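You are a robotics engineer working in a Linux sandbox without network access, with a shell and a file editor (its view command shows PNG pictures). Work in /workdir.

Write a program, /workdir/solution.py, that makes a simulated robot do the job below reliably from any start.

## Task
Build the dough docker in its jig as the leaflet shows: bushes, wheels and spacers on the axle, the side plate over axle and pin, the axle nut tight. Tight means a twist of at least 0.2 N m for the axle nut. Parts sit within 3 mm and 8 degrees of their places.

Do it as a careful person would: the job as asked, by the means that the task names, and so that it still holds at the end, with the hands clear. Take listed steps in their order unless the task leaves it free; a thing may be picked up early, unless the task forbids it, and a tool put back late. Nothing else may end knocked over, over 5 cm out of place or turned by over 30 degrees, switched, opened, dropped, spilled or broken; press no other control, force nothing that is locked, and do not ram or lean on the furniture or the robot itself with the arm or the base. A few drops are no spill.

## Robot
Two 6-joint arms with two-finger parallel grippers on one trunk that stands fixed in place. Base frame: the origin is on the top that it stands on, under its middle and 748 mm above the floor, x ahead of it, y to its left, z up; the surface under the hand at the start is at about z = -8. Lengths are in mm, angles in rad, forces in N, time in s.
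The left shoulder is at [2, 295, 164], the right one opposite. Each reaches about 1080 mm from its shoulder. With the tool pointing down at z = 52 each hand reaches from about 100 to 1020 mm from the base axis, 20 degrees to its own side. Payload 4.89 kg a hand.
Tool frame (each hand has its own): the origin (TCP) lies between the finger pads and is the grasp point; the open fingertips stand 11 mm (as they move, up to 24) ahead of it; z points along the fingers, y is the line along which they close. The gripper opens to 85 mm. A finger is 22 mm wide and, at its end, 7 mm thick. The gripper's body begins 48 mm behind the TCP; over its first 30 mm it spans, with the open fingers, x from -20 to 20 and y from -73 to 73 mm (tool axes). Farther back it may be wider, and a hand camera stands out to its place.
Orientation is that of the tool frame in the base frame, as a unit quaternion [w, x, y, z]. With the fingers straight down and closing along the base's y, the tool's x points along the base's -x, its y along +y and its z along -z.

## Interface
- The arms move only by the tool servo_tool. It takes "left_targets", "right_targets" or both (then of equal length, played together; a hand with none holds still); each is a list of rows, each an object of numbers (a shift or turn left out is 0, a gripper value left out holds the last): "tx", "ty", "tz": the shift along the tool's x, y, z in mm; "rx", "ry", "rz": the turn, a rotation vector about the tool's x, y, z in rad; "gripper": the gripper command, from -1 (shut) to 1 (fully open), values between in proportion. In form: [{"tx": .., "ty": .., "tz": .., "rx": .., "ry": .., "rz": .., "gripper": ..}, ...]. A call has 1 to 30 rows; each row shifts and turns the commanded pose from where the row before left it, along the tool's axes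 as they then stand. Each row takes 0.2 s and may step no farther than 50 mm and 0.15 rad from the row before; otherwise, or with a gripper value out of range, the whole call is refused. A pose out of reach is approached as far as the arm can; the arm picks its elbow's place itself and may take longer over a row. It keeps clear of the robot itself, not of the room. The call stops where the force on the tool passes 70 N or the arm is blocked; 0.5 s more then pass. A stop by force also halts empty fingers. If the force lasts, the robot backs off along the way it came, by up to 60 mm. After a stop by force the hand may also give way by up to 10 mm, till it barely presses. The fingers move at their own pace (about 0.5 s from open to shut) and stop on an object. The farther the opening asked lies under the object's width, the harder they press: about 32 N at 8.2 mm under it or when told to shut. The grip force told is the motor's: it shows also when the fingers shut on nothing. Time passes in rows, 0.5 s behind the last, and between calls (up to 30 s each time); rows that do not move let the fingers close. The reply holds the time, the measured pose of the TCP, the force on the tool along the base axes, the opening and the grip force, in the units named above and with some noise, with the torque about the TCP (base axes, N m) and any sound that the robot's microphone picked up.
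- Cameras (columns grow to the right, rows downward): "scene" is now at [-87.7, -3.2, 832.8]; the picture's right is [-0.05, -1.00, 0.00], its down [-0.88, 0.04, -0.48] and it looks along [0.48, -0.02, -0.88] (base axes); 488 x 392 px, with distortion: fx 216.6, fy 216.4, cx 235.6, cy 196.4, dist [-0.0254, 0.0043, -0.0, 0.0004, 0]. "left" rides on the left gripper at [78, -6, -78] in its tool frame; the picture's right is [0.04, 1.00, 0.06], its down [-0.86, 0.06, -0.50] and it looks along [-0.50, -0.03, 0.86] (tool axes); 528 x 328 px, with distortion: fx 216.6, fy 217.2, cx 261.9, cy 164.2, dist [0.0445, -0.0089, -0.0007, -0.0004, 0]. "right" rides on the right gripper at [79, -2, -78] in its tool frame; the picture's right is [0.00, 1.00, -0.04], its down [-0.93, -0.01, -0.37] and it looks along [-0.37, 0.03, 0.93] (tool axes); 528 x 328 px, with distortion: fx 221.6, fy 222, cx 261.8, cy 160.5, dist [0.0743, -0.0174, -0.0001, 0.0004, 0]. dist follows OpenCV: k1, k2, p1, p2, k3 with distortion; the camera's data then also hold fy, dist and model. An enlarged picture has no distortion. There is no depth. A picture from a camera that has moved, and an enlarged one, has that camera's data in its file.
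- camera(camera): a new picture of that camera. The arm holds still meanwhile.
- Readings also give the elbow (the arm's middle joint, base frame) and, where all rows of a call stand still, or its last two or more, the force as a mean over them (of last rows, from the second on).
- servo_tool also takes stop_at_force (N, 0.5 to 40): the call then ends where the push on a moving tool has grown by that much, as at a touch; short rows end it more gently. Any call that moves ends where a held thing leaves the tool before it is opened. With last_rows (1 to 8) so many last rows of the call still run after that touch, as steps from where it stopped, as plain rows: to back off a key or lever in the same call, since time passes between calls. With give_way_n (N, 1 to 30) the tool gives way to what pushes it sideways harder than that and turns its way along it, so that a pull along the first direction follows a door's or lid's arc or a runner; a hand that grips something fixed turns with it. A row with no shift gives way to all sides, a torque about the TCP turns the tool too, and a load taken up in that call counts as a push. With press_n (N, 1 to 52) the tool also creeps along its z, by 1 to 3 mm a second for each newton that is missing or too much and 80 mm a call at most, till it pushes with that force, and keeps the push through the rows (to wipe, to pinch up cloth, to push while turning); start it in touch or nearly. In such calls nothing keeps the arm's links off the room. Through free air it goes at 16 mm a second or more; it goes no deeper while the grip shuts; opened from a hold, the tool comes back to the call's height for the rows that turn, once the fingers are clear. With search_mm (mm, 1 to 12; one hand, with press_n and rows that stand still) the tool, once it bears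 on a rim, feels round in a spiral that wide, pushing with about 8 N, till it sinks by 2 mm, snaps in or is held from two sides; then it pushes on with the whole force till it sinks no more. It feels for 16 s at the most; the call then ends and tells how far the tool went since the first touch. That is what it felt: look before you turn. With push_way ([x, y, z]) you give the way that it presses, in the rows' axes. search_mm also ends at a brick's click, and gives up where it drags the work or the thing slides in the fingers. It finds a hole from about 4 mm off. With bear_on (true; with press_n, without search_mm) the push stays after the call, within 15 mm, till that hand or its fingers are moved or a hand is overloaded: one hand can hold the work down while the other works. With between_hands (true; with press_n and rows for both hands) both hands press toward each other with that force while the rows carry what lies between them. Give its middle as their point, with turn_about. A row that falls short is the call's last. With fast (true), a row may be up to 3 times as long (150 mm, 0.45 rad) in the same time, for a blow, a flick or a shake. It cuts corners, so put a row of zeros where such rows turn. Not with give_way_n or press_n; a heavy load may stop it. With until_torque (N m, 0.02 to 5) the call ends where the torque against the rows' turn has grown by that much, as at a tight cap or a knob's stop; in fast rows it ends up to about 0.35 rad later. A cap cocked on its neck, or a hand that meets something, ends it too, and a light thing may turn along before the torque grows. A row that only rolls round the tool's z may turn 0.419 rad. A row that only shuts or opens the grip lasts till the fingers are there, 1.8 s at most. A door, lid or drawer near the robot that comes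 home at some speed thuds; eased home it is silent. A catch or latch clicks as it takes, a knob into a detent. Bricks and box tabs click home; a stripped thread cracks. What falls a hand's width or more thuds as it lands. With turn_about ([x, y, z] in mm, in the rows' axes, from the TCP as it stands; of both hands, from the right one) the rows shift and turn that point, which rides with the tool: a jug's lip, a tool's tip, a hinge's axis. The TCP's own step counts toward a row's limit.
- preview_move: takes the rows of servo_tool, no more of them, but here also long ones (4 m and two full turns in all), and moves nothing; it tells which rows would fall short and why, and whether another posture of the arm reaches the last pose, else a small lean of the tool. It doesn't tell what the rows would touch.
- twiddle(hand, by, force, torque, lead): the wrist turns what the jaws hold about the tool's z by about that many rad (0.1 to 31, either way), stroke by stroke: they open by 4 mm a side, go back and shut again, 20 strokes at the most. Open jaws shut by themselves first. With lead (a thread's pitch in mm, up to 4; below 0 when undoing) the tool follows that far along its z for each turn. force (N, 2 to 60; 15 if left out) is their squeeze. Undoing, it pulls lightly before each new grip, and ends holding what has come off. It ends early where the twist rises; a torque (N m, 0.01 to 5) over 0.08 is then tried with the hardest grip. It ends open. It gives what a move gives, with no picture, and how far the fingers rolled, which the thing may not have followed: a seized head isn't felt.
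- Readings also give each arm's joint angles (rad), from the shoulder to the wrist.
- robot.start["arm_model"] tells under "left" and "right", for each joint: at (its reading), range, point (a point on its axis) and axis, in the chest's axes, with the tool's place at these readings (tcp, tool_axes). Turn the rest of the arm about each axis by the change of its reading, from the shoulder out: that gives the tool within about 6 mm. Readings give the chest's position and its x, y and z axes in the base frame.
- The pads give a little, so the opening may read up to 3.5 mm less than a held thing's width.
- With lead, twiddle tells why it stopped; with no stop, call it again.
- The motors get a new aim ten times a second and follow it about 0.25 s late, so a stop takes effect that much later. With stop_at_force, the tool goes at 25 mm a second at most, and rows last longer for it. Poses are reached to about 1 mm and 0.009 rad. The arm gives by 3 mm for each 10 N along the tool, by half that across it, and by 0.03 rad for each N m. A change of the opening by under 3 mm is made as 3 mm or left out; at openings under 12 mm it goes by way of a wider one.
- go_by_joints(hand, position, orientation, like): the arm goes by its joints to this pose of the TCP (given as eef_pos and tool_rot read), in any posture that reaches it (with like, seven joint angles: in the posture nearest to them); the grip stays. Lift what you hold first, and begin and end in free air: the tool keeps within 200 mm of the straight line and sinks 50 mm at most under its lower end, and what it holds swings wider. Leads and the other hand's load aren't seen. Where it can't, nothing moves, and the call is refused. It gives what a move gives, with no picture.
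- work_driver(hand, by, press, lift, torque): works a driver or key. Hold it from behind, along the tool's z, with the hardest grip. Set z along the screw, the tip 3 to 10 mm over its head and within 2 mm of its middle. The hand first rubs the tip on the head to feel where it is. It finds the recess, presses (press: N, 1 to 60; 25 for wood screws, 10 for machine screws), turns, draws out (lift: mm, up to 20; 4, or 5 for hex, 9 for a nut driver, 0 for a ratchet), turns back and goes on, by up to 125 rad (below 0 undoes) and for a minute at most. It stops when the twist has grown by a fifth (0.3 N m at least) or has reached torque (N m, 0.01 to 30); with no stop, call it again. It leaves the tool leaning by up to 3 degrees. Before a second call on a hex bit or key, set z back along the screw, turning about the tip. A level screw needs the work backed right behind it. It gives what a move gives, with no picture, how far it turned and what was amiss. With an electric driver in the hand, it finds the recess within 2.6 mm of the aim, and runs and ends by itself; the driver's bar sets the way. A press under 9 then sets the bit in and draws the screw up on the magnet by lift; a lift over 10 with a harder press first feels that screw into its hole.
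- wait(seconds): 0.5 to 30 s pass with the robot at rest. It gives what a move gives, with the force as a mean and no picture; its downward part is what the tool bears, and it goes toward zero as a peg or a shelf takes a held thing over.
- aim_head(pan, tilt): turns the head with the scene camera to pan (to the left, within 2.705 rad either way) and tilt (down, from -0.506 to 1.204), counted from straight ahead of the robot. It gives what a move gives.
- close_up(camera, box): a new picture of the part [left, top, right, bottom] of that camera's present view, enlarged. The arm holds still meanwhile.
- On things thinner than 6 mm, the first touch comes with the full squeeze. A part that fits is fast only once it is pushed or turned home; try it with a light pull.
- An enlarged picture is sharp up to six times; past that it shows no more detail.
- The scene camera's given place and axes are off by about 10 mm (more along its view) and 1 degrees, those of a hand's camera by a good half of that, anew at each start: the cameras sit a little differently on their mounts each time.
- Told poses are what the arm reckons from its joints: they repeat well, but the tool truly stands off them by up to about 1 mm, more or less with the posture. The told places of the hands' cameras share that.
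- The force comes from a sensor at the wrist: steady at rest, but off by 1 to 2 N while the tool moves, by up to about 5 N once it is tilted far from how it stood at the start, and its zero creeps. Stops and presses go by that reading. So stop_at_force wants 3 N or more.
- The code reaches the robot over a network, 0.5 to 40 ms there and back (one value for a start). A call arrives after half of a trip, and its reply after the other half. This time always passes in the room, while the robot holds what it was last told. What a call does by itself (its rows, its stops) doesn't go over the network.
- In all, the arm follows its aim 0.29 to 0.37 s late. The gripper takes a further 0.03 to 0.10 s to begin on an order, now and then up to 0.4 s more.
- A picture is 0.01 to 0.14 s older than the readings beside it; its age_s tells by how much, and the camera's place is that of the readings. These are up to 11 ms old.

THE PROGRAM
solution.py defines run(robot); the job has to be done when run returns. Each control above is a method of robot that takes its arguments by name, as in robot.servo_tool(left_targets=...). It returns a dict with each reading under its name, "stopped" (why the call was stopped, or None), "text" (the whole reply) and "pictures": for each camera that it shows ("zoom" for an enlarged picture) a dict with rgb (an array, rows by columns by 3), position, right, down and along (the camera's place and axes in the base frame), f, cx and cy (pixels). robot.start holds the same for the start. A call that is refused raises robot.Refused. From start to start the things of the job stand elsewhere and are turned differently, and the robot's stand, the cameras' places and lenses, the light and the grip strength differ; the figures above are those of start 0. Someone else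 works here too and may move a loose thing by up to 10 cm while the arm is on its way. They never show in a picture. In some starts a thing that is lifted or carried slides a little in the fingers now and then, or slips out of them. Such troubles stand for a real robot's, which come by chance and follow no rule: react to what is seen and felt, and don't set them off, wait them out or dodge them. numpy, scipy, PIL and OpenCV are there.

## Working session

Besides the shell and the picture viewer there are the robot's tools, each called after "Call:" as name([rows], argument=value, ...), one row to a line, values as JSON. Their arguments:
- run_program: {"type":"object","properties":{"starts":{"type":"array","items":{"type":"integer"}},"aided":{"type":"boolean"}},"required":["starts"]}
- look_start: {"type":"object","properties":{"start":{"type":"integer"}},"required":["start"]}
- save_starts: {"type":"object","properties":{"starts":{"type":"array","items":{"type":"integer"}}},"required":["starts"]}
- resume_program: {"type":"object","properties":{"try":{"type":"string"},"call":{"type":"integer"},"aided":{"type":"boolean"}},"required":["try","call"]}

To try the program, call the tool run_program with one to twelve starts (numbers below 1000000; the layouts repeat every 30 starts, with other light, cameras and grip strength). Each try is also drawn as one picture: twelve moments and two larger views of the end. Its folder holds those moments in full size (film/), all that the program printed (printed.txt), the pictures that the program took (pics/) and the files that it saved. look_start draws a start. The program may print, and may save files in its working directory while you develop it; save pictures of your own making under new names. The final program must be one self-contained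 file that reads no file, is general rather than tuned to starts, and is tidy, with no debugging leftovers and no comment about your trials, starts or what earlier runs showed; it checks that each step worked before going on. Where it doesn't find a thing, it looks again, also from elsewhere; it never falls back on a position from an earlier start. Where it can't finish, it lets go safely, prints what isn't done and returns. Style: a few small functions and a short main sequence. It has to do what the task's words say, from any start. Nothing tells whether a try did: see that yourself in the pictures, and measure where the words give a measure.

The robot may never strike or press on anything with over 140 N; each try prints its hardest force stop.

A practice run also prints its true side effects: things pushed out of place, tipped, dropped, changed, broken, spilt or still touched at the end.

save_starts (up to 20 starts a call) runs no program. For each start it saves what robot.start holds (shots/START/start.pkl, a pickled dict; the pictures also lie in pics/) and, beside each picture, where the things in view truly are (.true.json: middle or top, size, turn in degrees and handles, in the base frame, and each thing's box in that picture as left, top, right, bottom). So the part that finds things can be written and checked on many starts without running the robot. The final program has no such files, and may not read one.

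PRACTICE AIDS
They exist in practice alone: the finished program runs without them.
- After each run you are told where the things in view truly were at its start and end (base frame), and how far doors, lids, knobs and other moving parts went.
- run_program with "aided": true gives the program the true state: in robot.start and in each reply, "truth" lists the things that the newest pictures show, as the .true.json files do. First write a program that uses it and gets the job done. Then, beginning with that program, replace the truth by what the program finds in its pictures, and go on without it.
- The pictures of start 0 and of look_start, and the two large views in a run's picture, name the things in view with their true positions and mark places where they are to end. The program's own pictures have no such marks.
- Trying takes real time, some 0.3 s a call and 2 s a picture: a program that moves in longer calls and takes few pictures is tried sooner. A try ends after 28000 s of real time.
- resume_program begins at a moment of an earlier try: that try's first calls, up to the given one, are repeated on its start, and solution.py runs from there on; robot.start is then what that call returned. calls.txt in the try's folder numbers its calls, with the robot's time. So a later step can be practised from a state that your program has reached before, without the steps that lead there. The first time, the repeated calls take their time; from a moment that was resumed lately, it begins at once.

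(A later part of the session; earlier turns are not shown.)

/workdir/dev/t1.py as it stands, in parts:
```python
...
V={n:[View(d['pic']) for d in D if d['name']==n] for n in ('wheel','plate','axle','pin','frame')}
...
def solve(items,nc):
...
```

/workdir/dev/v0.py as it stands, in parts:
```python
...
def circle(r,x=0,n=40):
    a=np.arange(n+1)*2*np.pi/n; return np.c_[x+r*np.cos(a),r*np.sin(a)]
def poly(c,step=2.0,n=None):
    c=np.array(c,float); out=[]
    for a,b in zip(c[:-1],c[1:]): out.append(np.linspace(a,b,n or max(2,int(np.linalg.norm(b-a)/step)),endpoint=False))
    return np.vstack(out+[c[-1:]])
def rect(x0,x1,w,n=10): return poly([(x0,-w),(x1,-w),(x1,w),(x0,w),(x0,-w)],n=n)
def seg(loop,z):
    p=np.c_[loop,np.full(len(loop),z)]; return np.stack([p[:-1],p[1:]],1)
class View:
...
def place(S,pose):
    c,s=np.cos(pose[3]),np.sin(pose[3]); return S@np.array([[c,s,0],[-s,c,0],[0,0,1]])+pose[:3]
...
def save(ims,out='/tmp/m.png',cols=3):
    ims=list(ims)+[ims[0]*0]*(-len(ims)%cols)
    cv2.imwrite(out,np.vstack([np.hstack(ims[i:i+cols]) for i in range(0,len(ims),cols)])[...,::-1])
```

View /tmp/m.png

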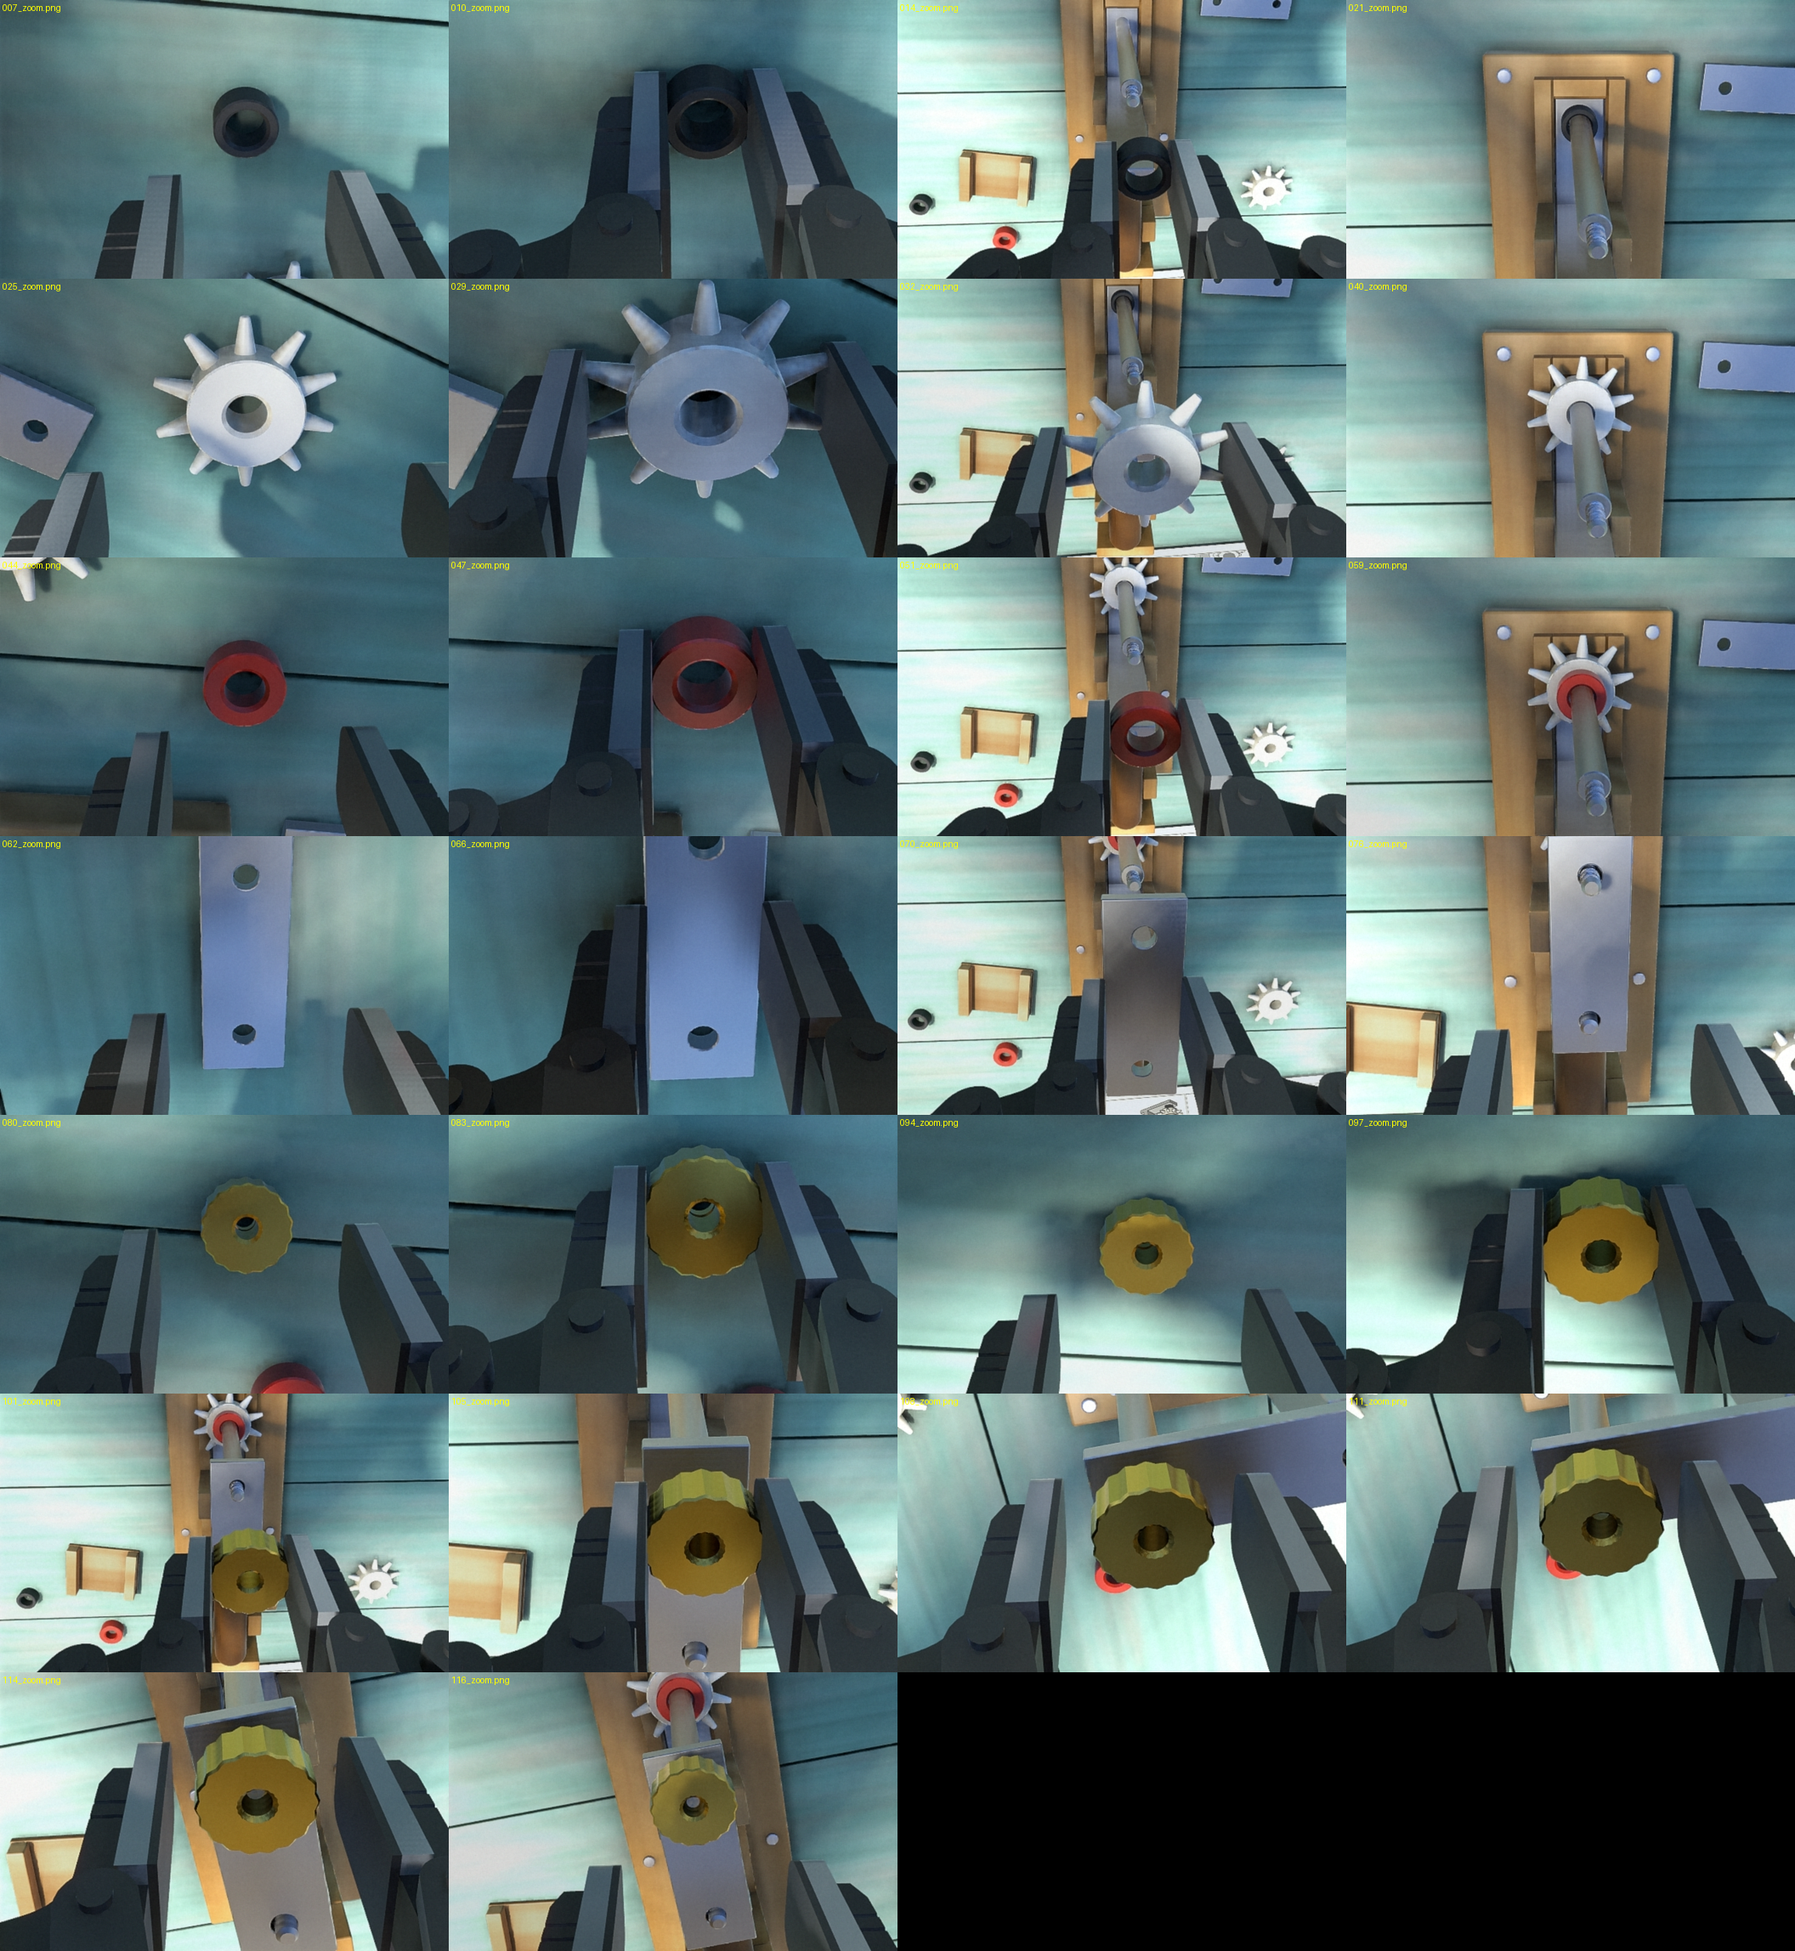

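```bash
cd /workdir/dev; cat > t2.py <<'EOF'
from t1 import *
import io,contextlib
D4=pickle.load(open('d4.pkl','rb'))['data']
W=lambda *ns:[View(d['pic']) for d in D4 if d['name'] in ns]
O=np.array([251.48,-61.9,0,-0.103])
def board(p): return place(np.vstack([seg(rect(p[0],p[1],p[2],n=16),p[3])]+[seg(circle(p[4],x,8)+[0,y],p[5]) for x in p[6:8] for y in (p[8],-p[8])]+[seg(poly([(30,p[9]),(p[10],p[9]),(p[10],-p[9]),(30,-p[9])],n=8),p[11])]+[seg(poly([(30,p[12]),(p[13],p[12]),(p[13],-p[12]),(30,-p[12])],n=8),p[11])]),O)
def ring(p): return place(np.vstack([seg(circle(p[3]),0),seg(circle(p[4]),0),seg(circle(p[5]),p[6])]),np.r_[p[:3],0])
f=io.StringIO()
with contextlib.redirect_stdout(f):
  x,ims=solve([(axle,V['axle'],[251.5,-62,153.7,0,1.7,5,-15.2]),(pin,V['pin'],[301.3,-67,147.8,-0.1,2,-4.8,4.8,12.5,-9.4]),
   (board,V['frame'],[-32,195,40,4,3,5.5,-23,110,32,22,-22,13,13,-13]),
   (ring,W('bush','bush_in'),[364,50,1.8,8.7,6.7,5.7,-1]),(ring,W('spacer','spacer_in'),[178,-6,1.8,11.3,6.7,5.7,-1]),(ring,W('nut','nut_in'),[149,-218,6.6,12,4.1,3.1,-1])],6)
print('\n'.join(f.getvalue().split('\n')[-9:]))
save([ims[i] for i in (0,6,18,20,23,25,28,30,32)])
EOF
python3 t2.py
```

```text
((0, 0), 0.42)((0, 0), 0.6)((0, 0), 0.77)((0, 0), 0.67)((0, 0), 0.57)((0, 0), 0.93)((0, 0), 0.66)((0, 0), 0.98)((0, 0), 0.94)((0, 0), 0.67)((0, 0), 0.82)((0, 0), 0.76)((0, 0), 0.75)((0, 0), 0.53)((0, 0), 0.93)((0, 0), 0.64)((0, 0), 0.85)((0, 0), 0.87)((0, 0), 0.81)((0, 0), 0.83)((0, 0), 0.64)((0, 0), 0.63)((0, 0), 0.67)((0, 0), 0.7)((0, 0), 0.37)((0, 0), 0.74)((0, 0), 0.78)((0, 0), 0.7)((0, 0), 0.75)((0, 0), 0.88)((0, 0), 0.84)((0, 0), 0.87)((0, 0), 0.77)
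 5 0.3915050881400682 [-7.62  4.8  -3.1  -1.21 -1.04 -0.61]
[251.49 -61.9  153.61  -0.     1.96   4.95 -14.41]
[301.34 -67.04 147.86  -0.1    1.98  -4.74   4.88  12.52  -9.43]
[-33.22 197.65  48.28   5.9    3.39   9.43 -23.2  106.    37.69  22.8  -22.21  13.8   11.94 -11.95]
[362.92  50.29   2.29   8.7    6.44   5.7   -1.1 ]
[178.95  -6.14   1.08  11.35   6.81   5.76  -1.32]
[ 149.41 -217.83    4.28   12.76    3.25    3.24   -0.05]
```

View /tmp/m.png

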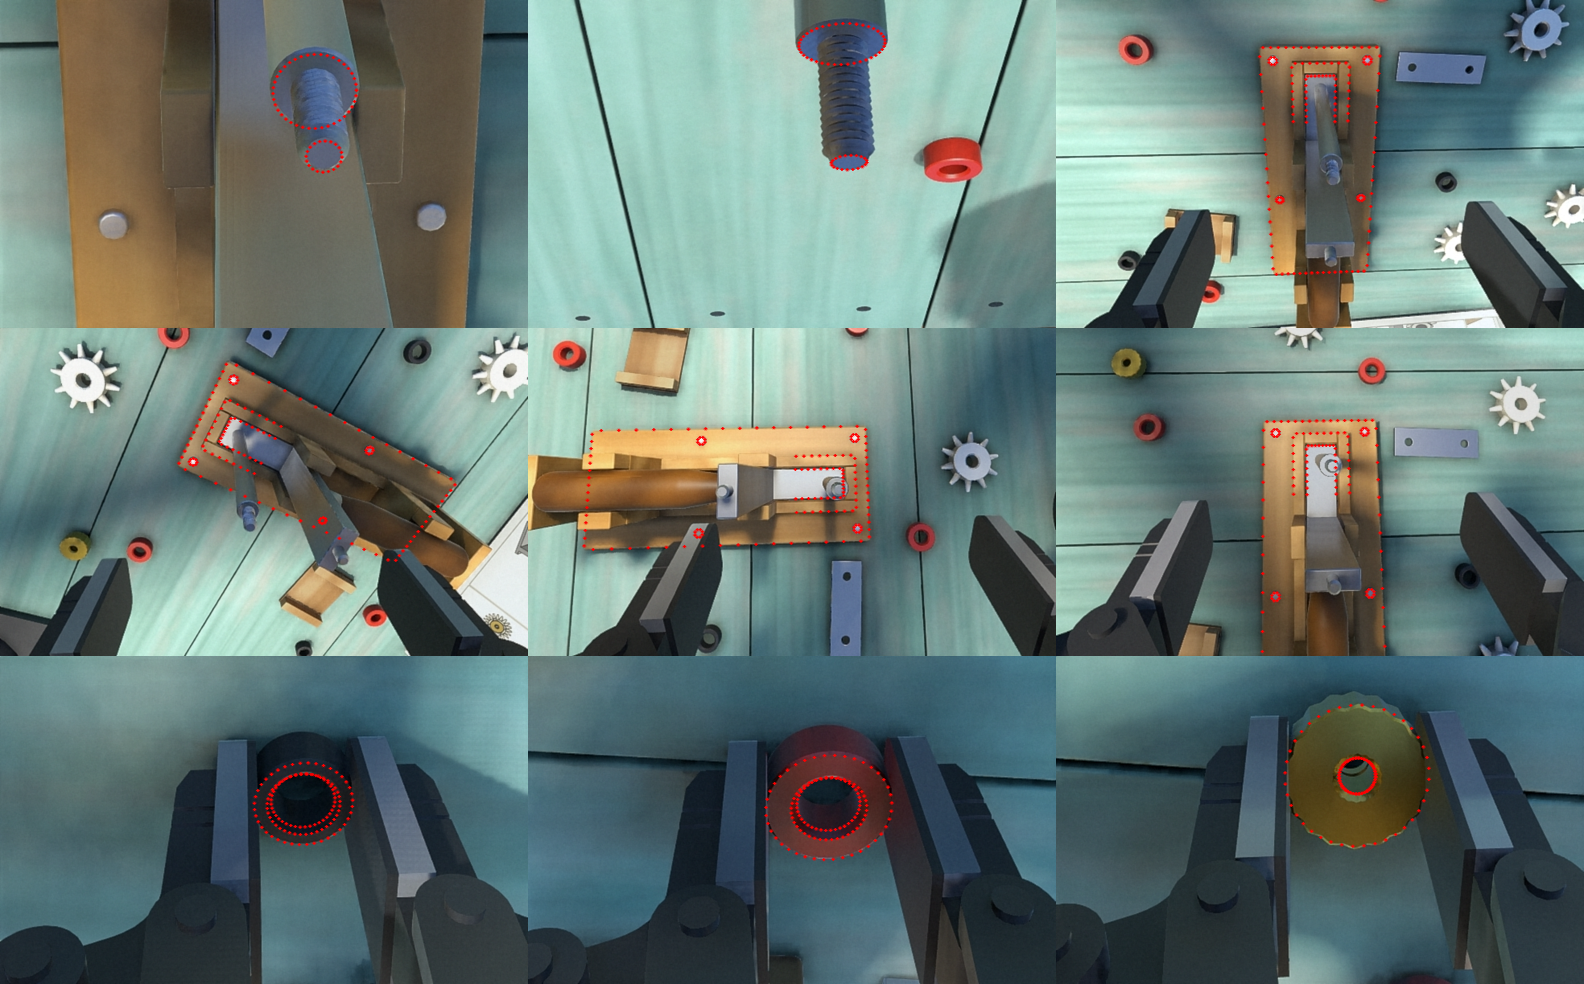

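```bash
cd /workdir/dev; python3 - <<'EOF'
import json,numpy as np
def bp(n,pts,yaw):
    c=json.load(open(f'../runs/003_start0/pics/{n}_zoom.json')); C=np.array(c['position']);A=np.array([c['right'],c['down'],c['along']])
    from scipy.spatial.transform import Rotation as Rot
    C=C+A.T@[-3.5,-3.8,5.2]; A=Rot.from_rotvec([.0079,.004,-.0008]).as_matrix()@A
    for name,u,v,dy in pts:
        d=A.T@[(u-c['cx'])/c['f'],(v-c['cy'])/c['f'],1]; X=C+d*(-200+dy-C[1])/d[1]; print(name,(np.array([300,250])-X[[0,2]]).round(0))
bp('061',[('tip',298,382-328,15),('cam a',206,487-328,15),('cam b',190,515-328,15),('cam c',223,497-328,15),('cam d',210,526-328,15),('brk',250,535-328,5),('cyl l',251,520-328,0),('cyl r',320,522-328,0),('box a',345,496-328,15),('box b',346,535-328,15),('box c',322,494-328,15)],0)
bp('064',[('tip',1305-1056,359-328,11),('back',1273-1056,390-328,7),('joint',1228-1056,500-328,13),('elbow',1154-1056,612-328,13),('elbow r',1498-1056,635-328,13),('palm',1330-1056,562-328,0)],0)
EOF
cat > p0_head.py <<'EOF'
"""Build the dough docker in its jig: stack the roller, lay the side plate on, tighten the nut.

Lengths are in mm and angles in rad. A thing's place is (x, y, z of its foot, yaw). A tool pose is
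(x, y, z, yaw, lean): fingers down at lean 0, and a positive lean brings the hand camera on top.
"""
import itertools

import cv2
import numpy as np
from scipy.ndimage import map_coordinates, maximum_filter
from scipy.optimize import least_squares
from scipy.spatial.distance import cdist
from scipy.spatial.transform import Rotation


class Trouble(Exception):
    """A step did not go as planned."""


def turn(yaw):
    c, s = np.cos(yaw), np.sin(yaw)
    return np.array([[c, -s, 0], [s, c, 0], [0, 0, 1]])


def wrap(angle, period=2 * np.pi):
    return (angle + period / 2) % period - period / 2


def raised(pose, dz):
    pose = np.array(pose, float)
    pose[2] += dz
    return pose


EOF
cat > p2_motion.py <<'EOF'
# ---------------------------------------------------------------- the arms

SIDE = {"left": 1, "right": -1}
OTHER = {"left": "right", "right": "left"}
DOWN = np.diag([-1.0, 1.0, -1.0])
UPPER_ARM, FOREARM, WRIST_OFFSET, WRIST_LINK, TOOL_LENGTH = 425, 392, 134, 100, 242
JOINT_LIMITS = np.array([[-2.2, -1.5, 0.3, -1.0, 0.4, -2.95], [2.2, 1.7, 2.76, 4.6, 2.75, 2.95]])
MAST = [((0, 0, 20), (0, 0, 170), 48), ((-20, 0, 200), (-110, 0, 800), 45)]
ROW_KEYS = ("tx", "ty", "tz", "rx", "ry", "rz")


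def tool_axes(pose):
    return turn(pose[3]) @ DOWN @ Rotation.from_euler("y", pose[4]).as_matrix()


def fingertip(gap):
    """How far the fingertips stand ahead of the TCP at this opening."""
    return np.interp(gap, [0, 22, 35, 50, 65, 75, 85], [24, 24.2, 23.3, 21.1, 17.8, 14.8, 11])


def balls(capsules):
    """Rows of (x, y, z, radius) that fill the given (end, end, radius) capsules."""
    return np.vstack([np.linspace([*a, r], [*b, r], int(np.linalg.norm(np.subtract(a, b)) / r) + 2)
                      for a, b, r in capsules])


def hand_balls(pose, gap):
    half, tip = gap / 2, fingertip(gap)
    capsules = [((0, -25, -68), (0, 25, -68), 20), ((0, 0, -112), (0, 0, -260), 43),
                ((-45, 0, -98), (-45, 0, -115), 23), ((45, 0, -108), (86, 0, -92), 25)]
    for s in (-1, 1):
        capsules += [((-8, s * (half + 4), tip - 4), (8, s * (half + 4), tip - 4), 4),
                     ((0, s * (half + 7), tip - 14), (0, s * (half + 7), tip - 45), 9),
                     ((0, s * (half + 15), tip - 52), (0, s * (46 + half / 4), -60), 17)]
    body = balls(capsules)
    body[:, :3] = body[:, :3] @ tool_axes(pose).T + pose[:3]
    return body


def gap_between(a, b):
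    return (cdist(a[:, :3], b[:, :3]) - a[:, 3:] - b[:, 3]).min()


def line(a, b, step=40):
    """The poses that lead from a to b in even steps."""
    span = np.subtract(b, a)
    count = max(np.linalg.norm(span[:3]) / step, np.linalg.norm(span[3:]) / 0.13)
    return np.linspace(a, b, int(count) + 2)[1:]


class Arm:
    """One arm: its readings, its geometry and its moves."""

    def __init__(self, robot, side):
        self.robot, self.side, self.reading = robot, side, robot.start
        self.base = np.add(robot.start["chest position"], robot.start["arm_model"][side]["point"][0])

    def read(self, name):
        return np.array(self.reading[f"{self.side}_{name}"])

    @property
    def gap(self):
        return float(self.read("finger_gap"))

    @property
    def axes(self):
        return Rotation.from_quat(np.roll(self.read("tool_rot"), -1)).as_matrix()

    @property
    def pose(self):
        axes = self.axes
        yaw, lean = np.arctan2(-axes[0, 1], axes[1, 1]), np.arctan2(axes[2, 0], -axes[2, 2])
        return self.unwound([*self.read("eef_pos"), yaw, lean])

    def unwound(self, pose):
        """The same pose, with its yaw counted from the middle of the wrist's range."""
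        pose, (joints, _) = np.array(pose, float), self.posture(pose)
        middle = SIDE[self.side] * (joints[5] - joints[0])
        pose[3] = middle + wrap(pose[3] - middle)
        return pose

    def posture(self, pose):
        """The joint angles at this pose, elbow up, and the links as capsules from the base out."""
        mirror, axes = np.diag([1, -SIDE[self.side], 1]), tool_axes(pose)
        wrist = pose[:3] - TOOL_LENGTH * axes[:, 2]
        x, y, z = mirror @ (wrist - self.base)
        ahead = np.sqrt(max(x * x + y * y - WRIST_OFFSET ** 2, 0))
        pan = np.arctan2(y, x) - np.arctan2(WRIST_OFFSET, ahead)
        rest = turn(-pan) @ mirror @ axes @ mirror @ DOWN
        pitch, bend, roll = Rotation.from_matrix(rest).as_euler("YXZ")
        out, up = ahead - WRIST_LINK * np.cos(pitch), z + WRIST_LINK * np.sin(pitch)
        fold = np.arccos(np.clip((out ** 2 + up ** 2 - UPPER_ARM ** 2 - FOREARM ** 2)
                                 / (2 * UPPER_ARM * FOREARM), -1, 1))
        lift = np.arctan2(out, up) - np.arctan2(FOREARM * np.sin(fold), UPPER_ARM + FOREARM * np.cos(fold))
        ex, ez = UPPER_ARM * np.sin(lift), UPPER_ARM * np.cos(lift)
        links = [((0, 0, -130), (0, 0, 0), 72), ((0, 0, 0), (0, 155, 0), 62), ((0, 138, 0), (ex, 138, ez), 52),
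                 ((ex, 25, ez), (ex, 145, ez), 60), ((ex, 7, ez), (out, 7, up), 42),
                 ((out, -10, up), (out, WRIST_OFFSET, up), 45),
                 ((out, WRIST_OFFSET, up), (ahead, WRIST_OFFSET, z), 48)]
        frame = mirror @ turn(pan)
        return (np.array([pan, lift, fold, lift + fold - pitch, np.pi / 2 - bend, -roll]),
                [(self.base + frame @ a, self.base + frame @ b, r) for a, b, r in links])

    def rows(self, poses):
        """The argument of servo_tool that leads from here through these poses."""
        rows, place, axes = [], self.read("eef_pos"), self.axes
        for pose in poses:
            twist = Rotation.from_matrix(axes.T @ tool_axes(pose)).as_rotvec()
            rows.append(dict(zip(ROW_KEYS, map(float, [*(axes.T @ (pose[:3] - place)), *twist]))))
            place, axes = pose[:3], tool_axes(pose)
        return {f"{self.side}_targets": rows}

    def reaches(self, poses):
        thinned = poses[::-(len(poses) // 30 + 1)][::-1]
        return "fall short" not in self.robot.preview_move(**self.rows(thinned))["text"]

    def call(self, control, **arguments):
        """Use a control that moves this arm; tell why it stopped, or None."""
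        self.reading = getattr(self.robot, control)(**arguments)
        return self.reading["stopped"]

    def follow(self, poses):
        for first in range(0, len(poses), 30):
            stop = self.call("servo_tool", **self.rows(poses[first:first + 30]))
            if stop:
                raise Trouble(stop)
        if np.linalg.norm(self.pose[:3] - poses[-1][:3]) > 4:
            raise Trouble(f"the {self.side} hand fell short")

    def move(self, pose, step=25):
        self.follow(line(self.pose, self.unwound(pose), step))

    def feel(self, pose, force, step=3):
        """Move straight toward the pose; tell whether a touch ended the move."""
        step = max(step, np.linalg.norm(pose[:3] - self.pose[:3]) / 29)
        rows = self.rows(line(self.pose, self.unwound(pose), step))
        stop = self.call("servo_tool", **rows, stop_at_force=force)
        if stop and "force" not in stop:
            raise Trouble(stop)
        return bool(stop)

    def grip(self, gap):
        self.call("servo_tool", **{f"{self.side}_targets": [{"gripper": float(min(gap, 85) / 42.5 - 1)}]})


EOF
cat > t3.py <<'EOF'
exec(open('p0_head.py').read()+open('p2_motion.py').read())
import pickle,types,time
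np.set_printoptions(precision=3,suppress=True)
rb=types.SimpleNamespace(start=pickle.load(open('../shots/0/start.pkl','rb')))
for d in pickle.load(open('d3.pkl','rb'))['data'][::4]:
    a=Arm(rb,d['hand']); p,R=d['pose']
    a.reading={d['hand']+'_eef_pos':p,d['hand']+'_tool_rot':np.roll(Rotation.from_matrix(R).as_quat(),1)}
    print(d['hand'],a.pose,a.posture(a.pose)[0]-np.delete(d['q'],2))
P=a.pose
t=time.time()
for i in range(100): a.posture(P)
print((time.time()-t)*10); t=time.time()
for i in range(100): hand_balls(P,30)
print((time.time()-t)*10,len(hand_balls(P,30)))
for s in range(12):
    st=pickle.load(open(f'../shots/{s}/start.pkl','rb')); print(st['arm_model']['left']['point'][0],st['arm_model']['right']['point'][0],[(np.round(Arm(types.SimpleNamespace(start=st),h).axes.T@(st['pictures'][h]['position']-st[h+'_eef_pos'])),st['pictures'][h]['along'].round(2)) for h in SIDE])
EOF
python3 t3.py
```

```text
tip [ 1. 26.]
cam a [ 78. -72.]
cam b [  95. -103.]
cam c [ 62. -81.]
cam d [  75. -113.]
brk [  36. -126.]
cyl l [  36. -111.]
cyl r [ -33. -108.]
box a [-50. -71.]
box b [ -57. -112.]
box c [-29. -71.]
tip [13. 26.]
back [24. 15.]
joint [ 37. -22.]
elbow [ 64. -66.]
elbow r [-64. -66.]
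palm [ -1. -47.]
right [251.2   -61.9   195.4    -0.098   0.006] [ 0.001  0.002 -0.    -0.002  0.002  0.001]
right [261.1   -63.    179.8    -0.098   0.002] [ 0.001  0.003 -0.002 -0.003  0.002  0.003]
right [251.7   -62.1   195.1    -1.197  -0.001] [ 0.001 -0.     0.002  0.003  0.001 -0.001]
right [229.9   -60.7   189.3    -0.099  -0.5  ] [ 0.    -0.     0.001  0.001  0.     0.   ]
right [253.1   -40.3   189.9     1.469   0.501] [ 0.001 -0.    -0.     0.    -0.001  0.   ]
right [248.7   -87.8   186.2     1.471  -0.596] [-0.001 -0.001  0.002  0.002  0.002  0.   ]
right [311.8   -68.3   249.3    -0.098  -0.   ] [-0.002 -0.003  0.004  0.005 -0.005 -0.004]
left [225.    120.8    43.2     0.006  -0.   ] [-0.001 -0.     0.001  0.002 -0.    -0.002]
left [225.1 121.4  43.7  -1.3  -0. ] [-0.001  0.001 -0.001  0.001 -0.002 -0.002]
left [224.7   122.1    42.6     2.201  -0.002] [ 0.001  0.002 -0.001 -0.     0.     0.001]
left [246.6   121.2    42.2    -0.      0.501] [-0.     0.     0.001  0.002  0.001  0.001]
left [255.6    70.9    62.6    -0.008  -0.   ] [-0.     0.001 -0.002  0.001 -0.    -0.001]
0.09619474411010742
0.13438701629638672 44
[60.0, 420.0, 0.0] [60.0, -420.0, 0.0] [(array([ 79.,  -7., -77.]), array([ 0.5 , -0.03, -0.86])), (array([ 80.,  -2., -78.]), array([ 0.37,  0.03, -0.93]))]
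[60.0, 420.0, 0.0] [60.0, -420.0, 0.0] [(array([ 78.,   3., -73.]), array([ 0.51,  0.02, -0.86])), (array([ 78.,  -2., -74.]), array([ 0.44,  0.  , -0.9 ]))]
[60.0, 420.0, 0.0] [60.0, -420.0, 0.0] [(array([ 76.,  -1., -75.]), array([ 0.47,  0.06, -0.88])), (array([ 82.,  -1., -79.]), array([ 0.38,  0.05, -0.92]))]
[60.0, 420.0, 0.0] [60.0, -420.0, 0.0] [(array([ 79.,  -5., -72.]), array([ 0.37, -0.05, -0.93])), (array([ 84.,   3., -74.]), array([ 0.47,  0.02, -0.88]))]
[60.0, 420.0, 0.0] [60.0, -420.0, 0.0] [(array([ 81.,   3., -73.]), array([ 0.48,  0.07, -0.87])), (array([ 84.,  -3., -77.]), array([ 0.46, -0.04, -0.89]))]
[60.0, 420.0, 0.0] [60.0, -420.0, 0.0] [(array([ 82.,   3., -72.]), array([ 0.43, -0.06, -0.9 ])), (array([ 84.,  -2., -76.]), array([ 0.43,  0.01, -0.9 ]))]
[60.0, 420.0, 0.0] [60.0, -420.0, 0.0] [(array([ 84.,   2., -74.]), array([ 0.41,  0.04, -0.91])), (array([ 80.,   3., -74.]), array([ 0.36,  0.06, -0.93]))]
[60.0, 420.0, 0.0] [60.0, -420.0, 0.0] [(array([ 86.,  -0., -74.]), array([ 0.36, -0.05, -0.93])), (array([ 84.,   2., -73.]), array([ 0.45,  0.07, -0.89]))]
[60.0, 420.0, 0.0] [60.0, -420.0, 0.0] [(array([ 82.,  -6., -75.]), array([ 0.38,  0.05, -0.92])), (array([ 79.,   4., -77.]), array([ 0.38, -0.01, -0.92]))]
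[60.0, 420.0, 0.0] [60.0, -420.0, 0.0] [(array([ 79.,  -3., -77.]), array([ 0.46, -0.01, -0.89])), (array([ 82.,  -2., -78.]), array([ 0.45, -0.02, -0.89]))]
[60.0, 420.0, 0.0] [60.0, -420.0, 0.0] [(array([ 85.,  -6., -75.]), array([ 0.4 , -0.07, -0.92])), (array([ 76.,  -3., -75.]), array([ 0.42, -0.03, -0.91]))]
[60.0, 420.0, 0.0] [60.0, -420.0, 0.0] [(array([ 82.,  -1., -76.]), array([ 0.41,  0.  , -0.91])), (array([ 76.,  -0., -74.]), array([ 0.45,  0.01, -0.9 ]))]
```

```bash
cd /workdir/dev; cat > p1_vision.py <<'EOF'
# ---------------------------------------------------------------- the things' shapes

def circle(radius, z, x=0, y=0, count=32):
    angle = np.linspace(0, 2 * np.pi, count + 1)
    return np.c_[x + radius * np.cos(angle), y + radius * np.sin(angle), np.full(count + 1, z)]


def stroke(corners, count):
    sides = [np.linspace(a, b, count, endpoint=False) for a, b in zip(corners, corners[1:])]
    return np.vstack(sides + [corners[-1]])


def oblong(x0, x1, half, z, count=10):
    return stroke([(x0, -half, z), (x1, -half, z), (x1, half, z), (x0, half, z), (x0, -half, z)], count)


BORE = [(7.0, 0), (5.9, 1.2)]
SPIKE = stroke([(19, -2.8, 7.5), (27.6, -1.5, 7.5), (27.6, 1.5, 7.5), (19, 2.8, 7.5)], 3)

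# A shape is a list of (outline, depth): a solid that reaches so far down from its outline, or at
# depth 0 only a line. All but the leaflet share one scale, which is measured at the jig.
SHAPES = {
    "bush": [(circle(9.1, 10, count=48), 10)] + [(circle(r, 10 - d, count=24), 0) for r, d in BORE],
    "spacer": [(circle(11.8, 10, count=48), 10)] + [(circle(r, 10 - d, count=24), 0) for r, d in BORE],
    "wheel": [(circle(17.2, 14), 4)] + [(circle(r, 14 - d, count=20), 0) for r, d in BORE]
             + [(SPIKE @ turn(k * np.pi / 5), 0) for k in range(10)],
    "nut": [(circle(12.6, 15, count=48), 10), (circle(4.3, 15, count=16), 0), (circle(3.3, 14, count=16), 0)],
    "plate": [(oblong(-39, 39, 13, 5, 14), 5)] + [(circle(3.8, 5, x, count=20), 0) for x in (-26, 26)],
    "jig": [(oblong(-34.7, 205, 50, 14.4, 24), 0)]
           + [(circle(3.4, 17, x, y, 8), 0) for x in (-24, 110) for y in (-39, 39)]
           + [(stroke([(30, w, 22), (-w, w, 22), (-w, -w, 22), (30, -w, 22)], 6), 0) for w in (13, 23.4)],
    "frame": [(circle(5.15, 152.2), 30), (circle(3.1, 166.2, count=12), 14), (circle(1.9, 167.5, count=16), 0),
              (oblong(47, 57, 13, 151.8), 30), (circle(3.1, 160.4, 52, count=16), 8.6),
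              (circle(2.0, 161.5, 52, count=16), 0)],
    "leaflet": [(stroke([(-97, -212, 3), (97, -212, 267), (97, 212, 267), (-97, 212, 3), (-97, -212, 3)], 40), 0)],
}
SYMMETRY = {"wheel": np.pi / 5, "plate": np.pi}
RADIUS = {"bush": 9.1, "spacer": 11.8, "wheel": 27.6, "nut": 13, "plate": 39}
HEIGHT = {"bush": 10, "spacer": 10, "wheel": 14, "nut": 15, "plate": 5}


def hidden(points, eye, outline, depth):
    """Which points have this convex solid between them and the eye."""
    along = np.diff(outline, axis=0)
    normals = np.cross(along / np.linalg.norm(along, axis=1)[:, None], [0, 0, 1])
    limits = np.r_[(normals * outline[1:]).sum(1) - 0.05, outline[0, 2] - 1.5, depth - outline[0, 2]]
    normals = np.vstack([normals, [0, 0, 1], [0, 0, -1]])
    rate = (eye - points) @ normals.T + 1e-9
    crossing = (limits - points @ normals.T) / rate
    return np.where(rate < 0, crossing, 0).max(1) < np.where(rate > 0, crossing, 1).min(1)


def edges(kind, place, scale, eye):
    """The edges of a thing that show from the eye, as short segments in the thing's own frame."""
    eye, lines = turn(-place[3]) @ (eye - place[:3]) / scale, []
    for outline, depth in SHAPES[kind]:
        lines.append(outline)
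        if 5 <= depth < 20:
            lines.append(outline - [0, 0, depth])
        if depth > 5:
            facing = np.cross(np.diff(outline, axis=0), eye - outline[1:])[:, 2] < 0
            lines += [stroke([p, p - [0, 0, depth]], int(depth / 3))
                      for p in outline[:-1][facing != np.roll(facing, 1)]]
    segments = np.vstack([np.stack([points[:-1], points[1:]], 1) for points in lines])
    for outline, depth in SHAPES[kind]:
        if depth:
            segments = segments[~hidden(segments.mean(1), eye, outline, depth)]
    return segments


def placed(points, place, scale):
    return scale * np.asarray(points) @ turn(place[3]).T + place[:3]


# ---------------------------------------------------------------- seeing

def gradients(rgb):
    """The products xx, xy, yy of the colour gradients."""
    smooth = cv2.GaussianBlur(np.sqrt(rgb.astype(np.float32) + 8), (0, 0), 1)
    x, y = cv2.Sobel(smooth, -1, 1, 0) / 8, cv2.Sobel(smooth, -1, 0, 1) / 8
    return (x * x).sum(2), (x * y).sum(2), (y * y).sum(2)


def doubled(segments):
    """Cosine and sine of twice the angle of each segment's normal."""
    along = segments[:, 1] - segments[:, 0]
    angle = 2 * np.arctan2(along[:, 0], -along[:, 1])
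    return np.c_[np.cos(angle), np.sin(angle)]


class View:
    """An enlarged picture. The mount corrects its camera's told place (mm) and axes (0.01 rad)."""

    def __init__(self, picture, mount):
        self.rgb, self.mount, self.told = picture["rgb"], mount, np.array(picture["position"])
        self.axes = np.array([picture["right"], picture["down"], picture["along"]])
        self.focal, self.middle = picture["f"], np.array([picture["cx"], picture["cy"]])
        self.products = gradients(self.rgb)

    @property
    def eye(self):
        return self.told + self.mount[:3] @ self.axes

    def project(self, points, mount=None):
        mount = self.mount if mount is None else mount
        local = ((points - self.told) @ self.axes.T - mount[:3]) @ cv2.Rodrigues(mount[3:] / 100)[0].T
        return self.middle + self.focal * local[..., :2] / local[..., 2:]

    def shows(self, points):
        pixels = self.project(points)
        return ((pixels > 1) & (pixels < np.array(self.rgb.shape[1::-1]) - 2)).all(-1)

    def colour(self, points):
        column, row = self.project(points).T
        return np.array([map_coordinates(c, [row, column], float, 1, "nearest") for c in self.rgb.transpose(2, 0, 1)]).T

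    def plan(self, corner, size, cell):
        """The edges' doubled directions, redrawn on a level grid that starts at this corner."""
        square = np.float32([[0, 0], [size[0], 0], size, [0, size[1]]])
        warp = cv2.getPerspectiveTransform(np.float32(self.project(corner + np.c_[square * cell, [0] * 4])), square)
        blur = 0.4 * cell * self.focal / np.linalg.norm(corner - self.eye)
        rgb = cv2.GaussianBlur(self.rgb.astype(np.float32), (0, 0), blur)
        xx, xy, yy = gradients(cv2.warpPerspective(rgb, warp, size, borderValue=[np.nan] * 3))
        floor = 3 * np.nanmedian(np.append(xx + yy, 0)) + 1e-3
        return np.nan_to_num(np.dstack([xx - yy, 2 * xy]) / (xx + yy + floor)[..., None]).astype(np.float32)

    def match(self, kind, guess, scale, reach, yaws, cell):
        """(score, place) for each spot within reach of the guess where the shape fits, best first."""
        level = guess[2] + scale * np.mean([outline[:, 2].mean() for outline, _ in SHAPES[kind]])
        drawn, steps = [], int(reach / cell)
        for yaw in yaws:
            place = np.r_[guess[:3], yaw]
            rays = placed(edges(kind, place, scale, self.eye), place, scale) - self.eye
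            drawn.append((self.eye + rays * (level - self.eye[2]) / rays[..., 2:])[..., :2] / cell)
        low = np.vstack(drawn).min((0, 1))
        width, height = (np.vstack(drawn).max((0, 1)) - low).astype(int) + 2
        field = self.plan(np.r_[(low - steps) * cell, level], (width + 2 * steps, height + 2 * steps), cell)
        scores = []
        for segments in drawn:
            column, row = np.round(segments.mean(1) - low).astype(int).T
            weight = np.minimum(np.linalg.norm(segments[:, 1] - segments[:, 0], axis=1), 2)[:, None]
            template = np.zeros((height, width, 2), np.float32)
            np.add.at(template, (row, column), doubled(segments) * weight / weight.sum())
            scores.append(cv2.matchTemplate(field, template, cv2.TM_CCORR))
        best, which = np.max(scores, 0), np.argmax(scores, 0)
        peaks = sorted(zip(*np.nonzero(best == maximum_filter(best, 9))), key=lambda p: -best[p])[:8]
        return [(best[j, i], np.array([guess[0] + (i - steps) * cell, guess[1] + (j - steps) * cell, guess[2],
                                       yaws[which[j, i]]])) for j, i in peaks]

    def snap(self, kind, place, scale, reach):
        """For each edge of the shape: its point, the picture's edge next to it, its normal and a weight."""
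        segments = edges(kind, place, scale, self.eye)
        pixels = self.project(placed(segments, place, scale))
        normal = (pixels[:, 1] - pixels[:, 0]) @ [[0, 1], [-1, 0]]
        normal /= np.linalg.norm(normal, axis=1)[:, None]
        offset = np.linspace(-2 * reach, 2 * reach, 41)
        probe = pixels.mean(1)[:, None] + offset[:, None] * normal[:, None]
        xx, xy, yy = (map_coordinates(p, [probe[..., 1], probe[..., 0]], order=1) for p in self.products)
        nx, ny = normal[:, :1], normal[:, 1:]
        strength = np.sqrt(np.abs(xx * nx * nx + 2 * xy * nx * ny + yy * ny * ny))
        strength *= (strength == maximum_filter(strength, (1, 3), mode="constant", cval=np.inf))
        strength *= np.exp(-(offset / reach) ** 2 / 2)
        found = probe[np.arange(len(probe)), strength.argmax(1)]
        return segments.mean(1), found, normal * np.minimum(strength.max(1) / 0.15, 1)[:, None]

    def misfit(self, snapped, place, scale, mount=None):
        points, found, normal = snapped
        return ((self.project(placed(points, place, scale), mount) - found) * normal).sum(1)

    def refine(self, kind, place, scale):
        """The place, shifted and turned on its level till the shape lies on the picture's edges."""
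        free = np.array([[1, 0, 0, 0], [0, 1, 0, 0], [0, 0, 0, 0.03 * (kind in (*SYMMETRY, "frame"))]])
        for reach in (3, 1.5):
            snapped = self.snap(kind, place, scale, reach)
            fit = least_squares(lambda x: np.r_[self.misfit(snapped, place + x @ free, scale), 0.1 * x],
                                np.zeros(3), loss="cauchy", f_scale=reach / 2)
            place = place + fit.x @ free
        return place

    def score(self, kind, place, scale):
        """How well the picture's edges run along the shape's, from 0 (chance) to 1."""
        pixels = self.project(placed(edges(kind, place, scale, self.eye), place, scale))
        xx, xy, yy = (map_coordinates(p, pixels.mean(1).T[::-1], order=1) for p in self.products)
        floor = 3 * np.median(self.products[0] + self.products[2]) + 1e-3
        return np.mean((np.c_[xx - yy, 2 * xy] * doubled(pixels)).sum(1) / (xx + yy + floor))


class Camera:
    """One camera, with the correction of its mount and the jig's place as it sees it."""

    def __init__(self, robot, name, arm=None):
        self.robot, self.name, self.arm = robot, name, arm
        self.mount, self.jig = np.zeros(6), None
        self.lens = robot.start["pictures"][name]
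        origin, axes = self.carrier()
        self.offset = (self.lens["position"] - origin) @ axes
        self.axes = np.array([self.lens[k] for k in ("right", "down", "along")]) @ axes

    def carrier(self):
        return (self.arm.read("eef_pos"), self.arm.axes) if self.arm else (np.zeros(3), np.eye(3))

    def look(self, points, margin):
        """A close-up of these points and a level margin round them, or None if they are out of view."""
        points = np.vstack([np.atleast_2d(points) + margin * np.array([x, y, 0])
                            for x, y in ((1, 0), (0, 1), (-1, 0), (0, -1))])
        origin, axes = self.carrier()
        local = ((points - origin) @ axes - self.offset) @ self.axes.T
        pixels = [self.lens["cx"], self.lens["cy"]] + self.lens["f"] * local[:, :2] / local[:, 2:]
        size, middle = np.array(self.lens["rgb"].shape[1::-1]), (pixels.min(0) + pixels.max(0)) / 2
        if local[:, 2].min() < 20 or (middle < 0).any() or (middle > size).any():
            return None
        half = size / 2 * np.clip(1.08 * (np.ptp(pixels, axis=0) / size).max(), 1 / 6, 0.95)
        middle = np.clip(middle, half, size - half)
        reply = self.robot.close_up(camera=self.name, box=[float(v) for v in np.r_[middle - half, middle + half]])
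        return View(reply["pictures"]["zoom"], self.mount)

    def look_at(self, kind, place, scale, margin):
        return self.look(placed(np.vstack([outline for outline, _ in SHAPES[kind]]), place, scale), margin)


EOF
cat > p3_bench.py <<'EOF'
# ---------------------------------------------------------------- the bench

# Boxes (x0, x1, half width, height) that enclose the jig with the docker, and the leaning leaflet.
BULK = {"jig": [(-35, 205, 50, 17), (-24, 200, 24, 24), (-28, 57, 28, 140), (-13, 65, 13, 168), (57, 202, 26, 108)],
        "leaflet": [(x - 101, 100, 214, 1.38 * (x + 16)) for x in range(0, 194, 16)]}
LOOKOUTS = [(500, 400, 400, 0), (440, 160, 420, 0), (330, 500, 400, 0), (380, 330, 330, 2.0), (380, 330, 330, -2.0)]
HOVER = 62


class Bench:
    """The robot at its table: what is known to stand where, and the ways between."""

    def __init__(self, robot):
        self.robot = robot
        self.arms = {side: Arm(robot, side) for side in SIDE}
        self.cameras = {name: Camera(robot, name, self.arms.get(name)) for name in (*SIDE, "scene")}
        self.scale, self.table, self.fixtures = 0.97, -5.0, {}
        self.parts, self.wood = [], np.empty((0, 3))
        self.random = np.random.default_rng(0)

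    def room(self, body):
        """How far these balls keep from the jig and the leaflet."""
        room = np.inf
        for name, (place, scale) in self.fixtures.items():
            x, y, z = ((body[:, :3] - place[:3]) @ turn(place[3])).T[:, :, None]
            x0, x1, half, height = scale * np.array(BULK[name]).T
            outside = np.maximum([np.maximum(x0 - x, x - x1), abs(y) - half, z - height], 0)
            room = min(room, (np.linalg.norm(outside, axis=0) - body[:, 3:]).min())
        return room

    def clearance(self, arm, pose, gap):
        """How far the arm keeps from the fixtures and the robot at this pose; below 0 if out of reach."""
        joints, links = arm.posture(pose)
        if (joints < JOINT_LIMITS[0]).any() or (joints > JOINT_LIMITS[1]).any():
            return -100
        other = self.arms[OTHER[arm.side]]
        hand, wrist = hand_balls(pose, gap), balls(links[5:])
        whole = np.vstack([hand, wrist, balls(links[2:5])])
        rest = np.vstack([balls(other.posture(other.pose)[1] + MAST), hand_balls(other.pose, 85)])
        return min(self.room(whole), gap_between(whole, rest) - 10,
                   gap_between(np.vstack([hand, wrist]), balls(links[:3])), gap_between(hand, balls(links[4:5])) + 15)

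    def routes(self, start, goal):
        """Ways from start to goal as lists of corners, the plainest first."""
        yield [start, goal]
        for height in max(start[2], goal[2]) + np.array([0, 60, 130, 200]):
            for share in (0.7, 0.4, 0):
                low = start + share * (goal - start) * [1, 1, 0, 1, 1]
                yield [start, low, raised(low, height - start[2]), raised(goal, height - goal[2]), goal]
        for spread in np.linspace(0.2, 1, 1500):
            a, b = spread * self.random.normal([40, 0, 120, 0, 0], [110, 110, 80, 0.6, 0.3], (2, 5))
            yield [start, start + a, goal + b, goal]

    def go(self, arm, goal):
        """Bring the hand to the pose by a way that is clear and stays above the loose things."""
        start, goal = arm.pose, arm.unwound(goal)
        if (abs(goal - start) < [1, 1, 1, 0.01, 0.01]).all():
            return
        needed = min(25, *(self.clearance(arm, pose, arm.gap) - 3 for pose in (start, goal)))
        lowest = min(start[2], goal[2]) - 1
        for corners in self.routes(start, goal):
            poses = np.vstack([line(a, b) for a, b in zip(corners, corners[1:])])
            if (all(p[2] > lowest and self.clearance(arm, p, arm.gap) > needed for p in poses)
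                    and arm.reaches(poses)):
                return arm.follow(poses)
        raise Trouble(f"the {arm.side} hand finds no clear way")

    def park(self, arm, lookout=LOOKOUTS[0]):
        x, y, z, yaw = lookout
        self.go(arm, np.array([x, SIDE[arm.side] * y, z, SIDE[arm.side] * yaw, 0]))


EOF
cat > e5.py <<'EOF'
import pickle,time
np.set_printoptions(precision=2,suppress=True,linewidth=150)
def run(robot):
    pics=[]; tag=[None]; truth=[]; orig=robot.close_up
    class R:
        def __getattr__(s,k): return getattr(robot,k)
        def close_up(s,**a):
            r=orig(**a); pics.append((tag[0],r['pictures']['zoom'])); truth.append(r.get('truth')); return r
    t0=time.time()
    b=Bench(R()); sc=b.cameras['scene']
    for k,lk in enumerate(LOOKOUTS[:2][::-1]):
        for s in (SIDE if robot.start['left_eef_pos'][1]<-robot.start['right_eef_pos'][1] else ('right','left')): b.park(b.arms[s],lk)
        robot.camera(camera='scene')
        for x in (30,270,510):
            for y in ((-480,-240,0,240,480) if k else (-480,-240,240,480)):
                tag[0]=('cell',x,y,k); sc.look([x,y,0],160)
    tag[0]=('wide',); sc.look([350,0,0],350)
    tag[0]=('leaflet',); sc.look([[550,0,0],[700,0,250]],380)
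    T={t['name']:t for tt in truth if tt for t in tt}
    if 'docker frame' in T:
        f=T['docker frame']; l=T['leaflet']; b.scale=f['size'][1]/200; b.table=l['foot_top_z'][0]
        tag[0]=('leafzoom',); sc.look_at('leaflet',np.r_[l['centre'][:2],b.table,np.radians(l['yaw']+90)],l['size'][0]/424,5)
        yaw=np.radians(f['yaw']+90); jig=np.r_[np.r_[f['centre'][:2],b.table]-turn(yaw)@[87*b.scale,0,0],yaw]
        tag[0]=('jig','scene'); sc.look_at('jig',jig,b.scale,40)
        b.fixtures={'jig':(jig,b.scale),'leaflet':(np.r_[l['centre'][:2],b.table,np.radians(l['yaw']+90)],l['size'][0]/424)}
        for s,arm in b.arms.items():
            cam=b.cameras[s]
            for dy,lean,off in ((0,0,(60,0,110)),(0,0,(-10,0,55)),(1.3,0,(0,0,55)),(1.3,0.5,(0,0,55)),(-1.3,0,(0,0,55)),(-1.3,-0.4,(0,0,55))):
                pose=np.r_[0,0,0,yaw+dy*SIDE[s],lean]; pose[:3]=placed([26,0,155],jig,b.scale)-tool_axes(pose)@off
                print(s,pose,b.clearance(arm,pose,85))
                try: b.go(arm,pose)
                except Trouble as e: print(e); continue
                for kind in ('jig','frame'):
                    tag[0]=(kind,s); cam.look_at(kind,jig,b.scale,20)
            b.park(arm)
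    pickle.dump(dict(pics=pics,truth=truth,fix=b.fixtures,start=robot.start),open('d5.pkl','wb'))
    print('real',time.time()-t0)
EOF
cat p0_head.py p1_vision.py p2_motion.py p3_bench.py e5.py > ../solution.py
```

```text
(no output)
```

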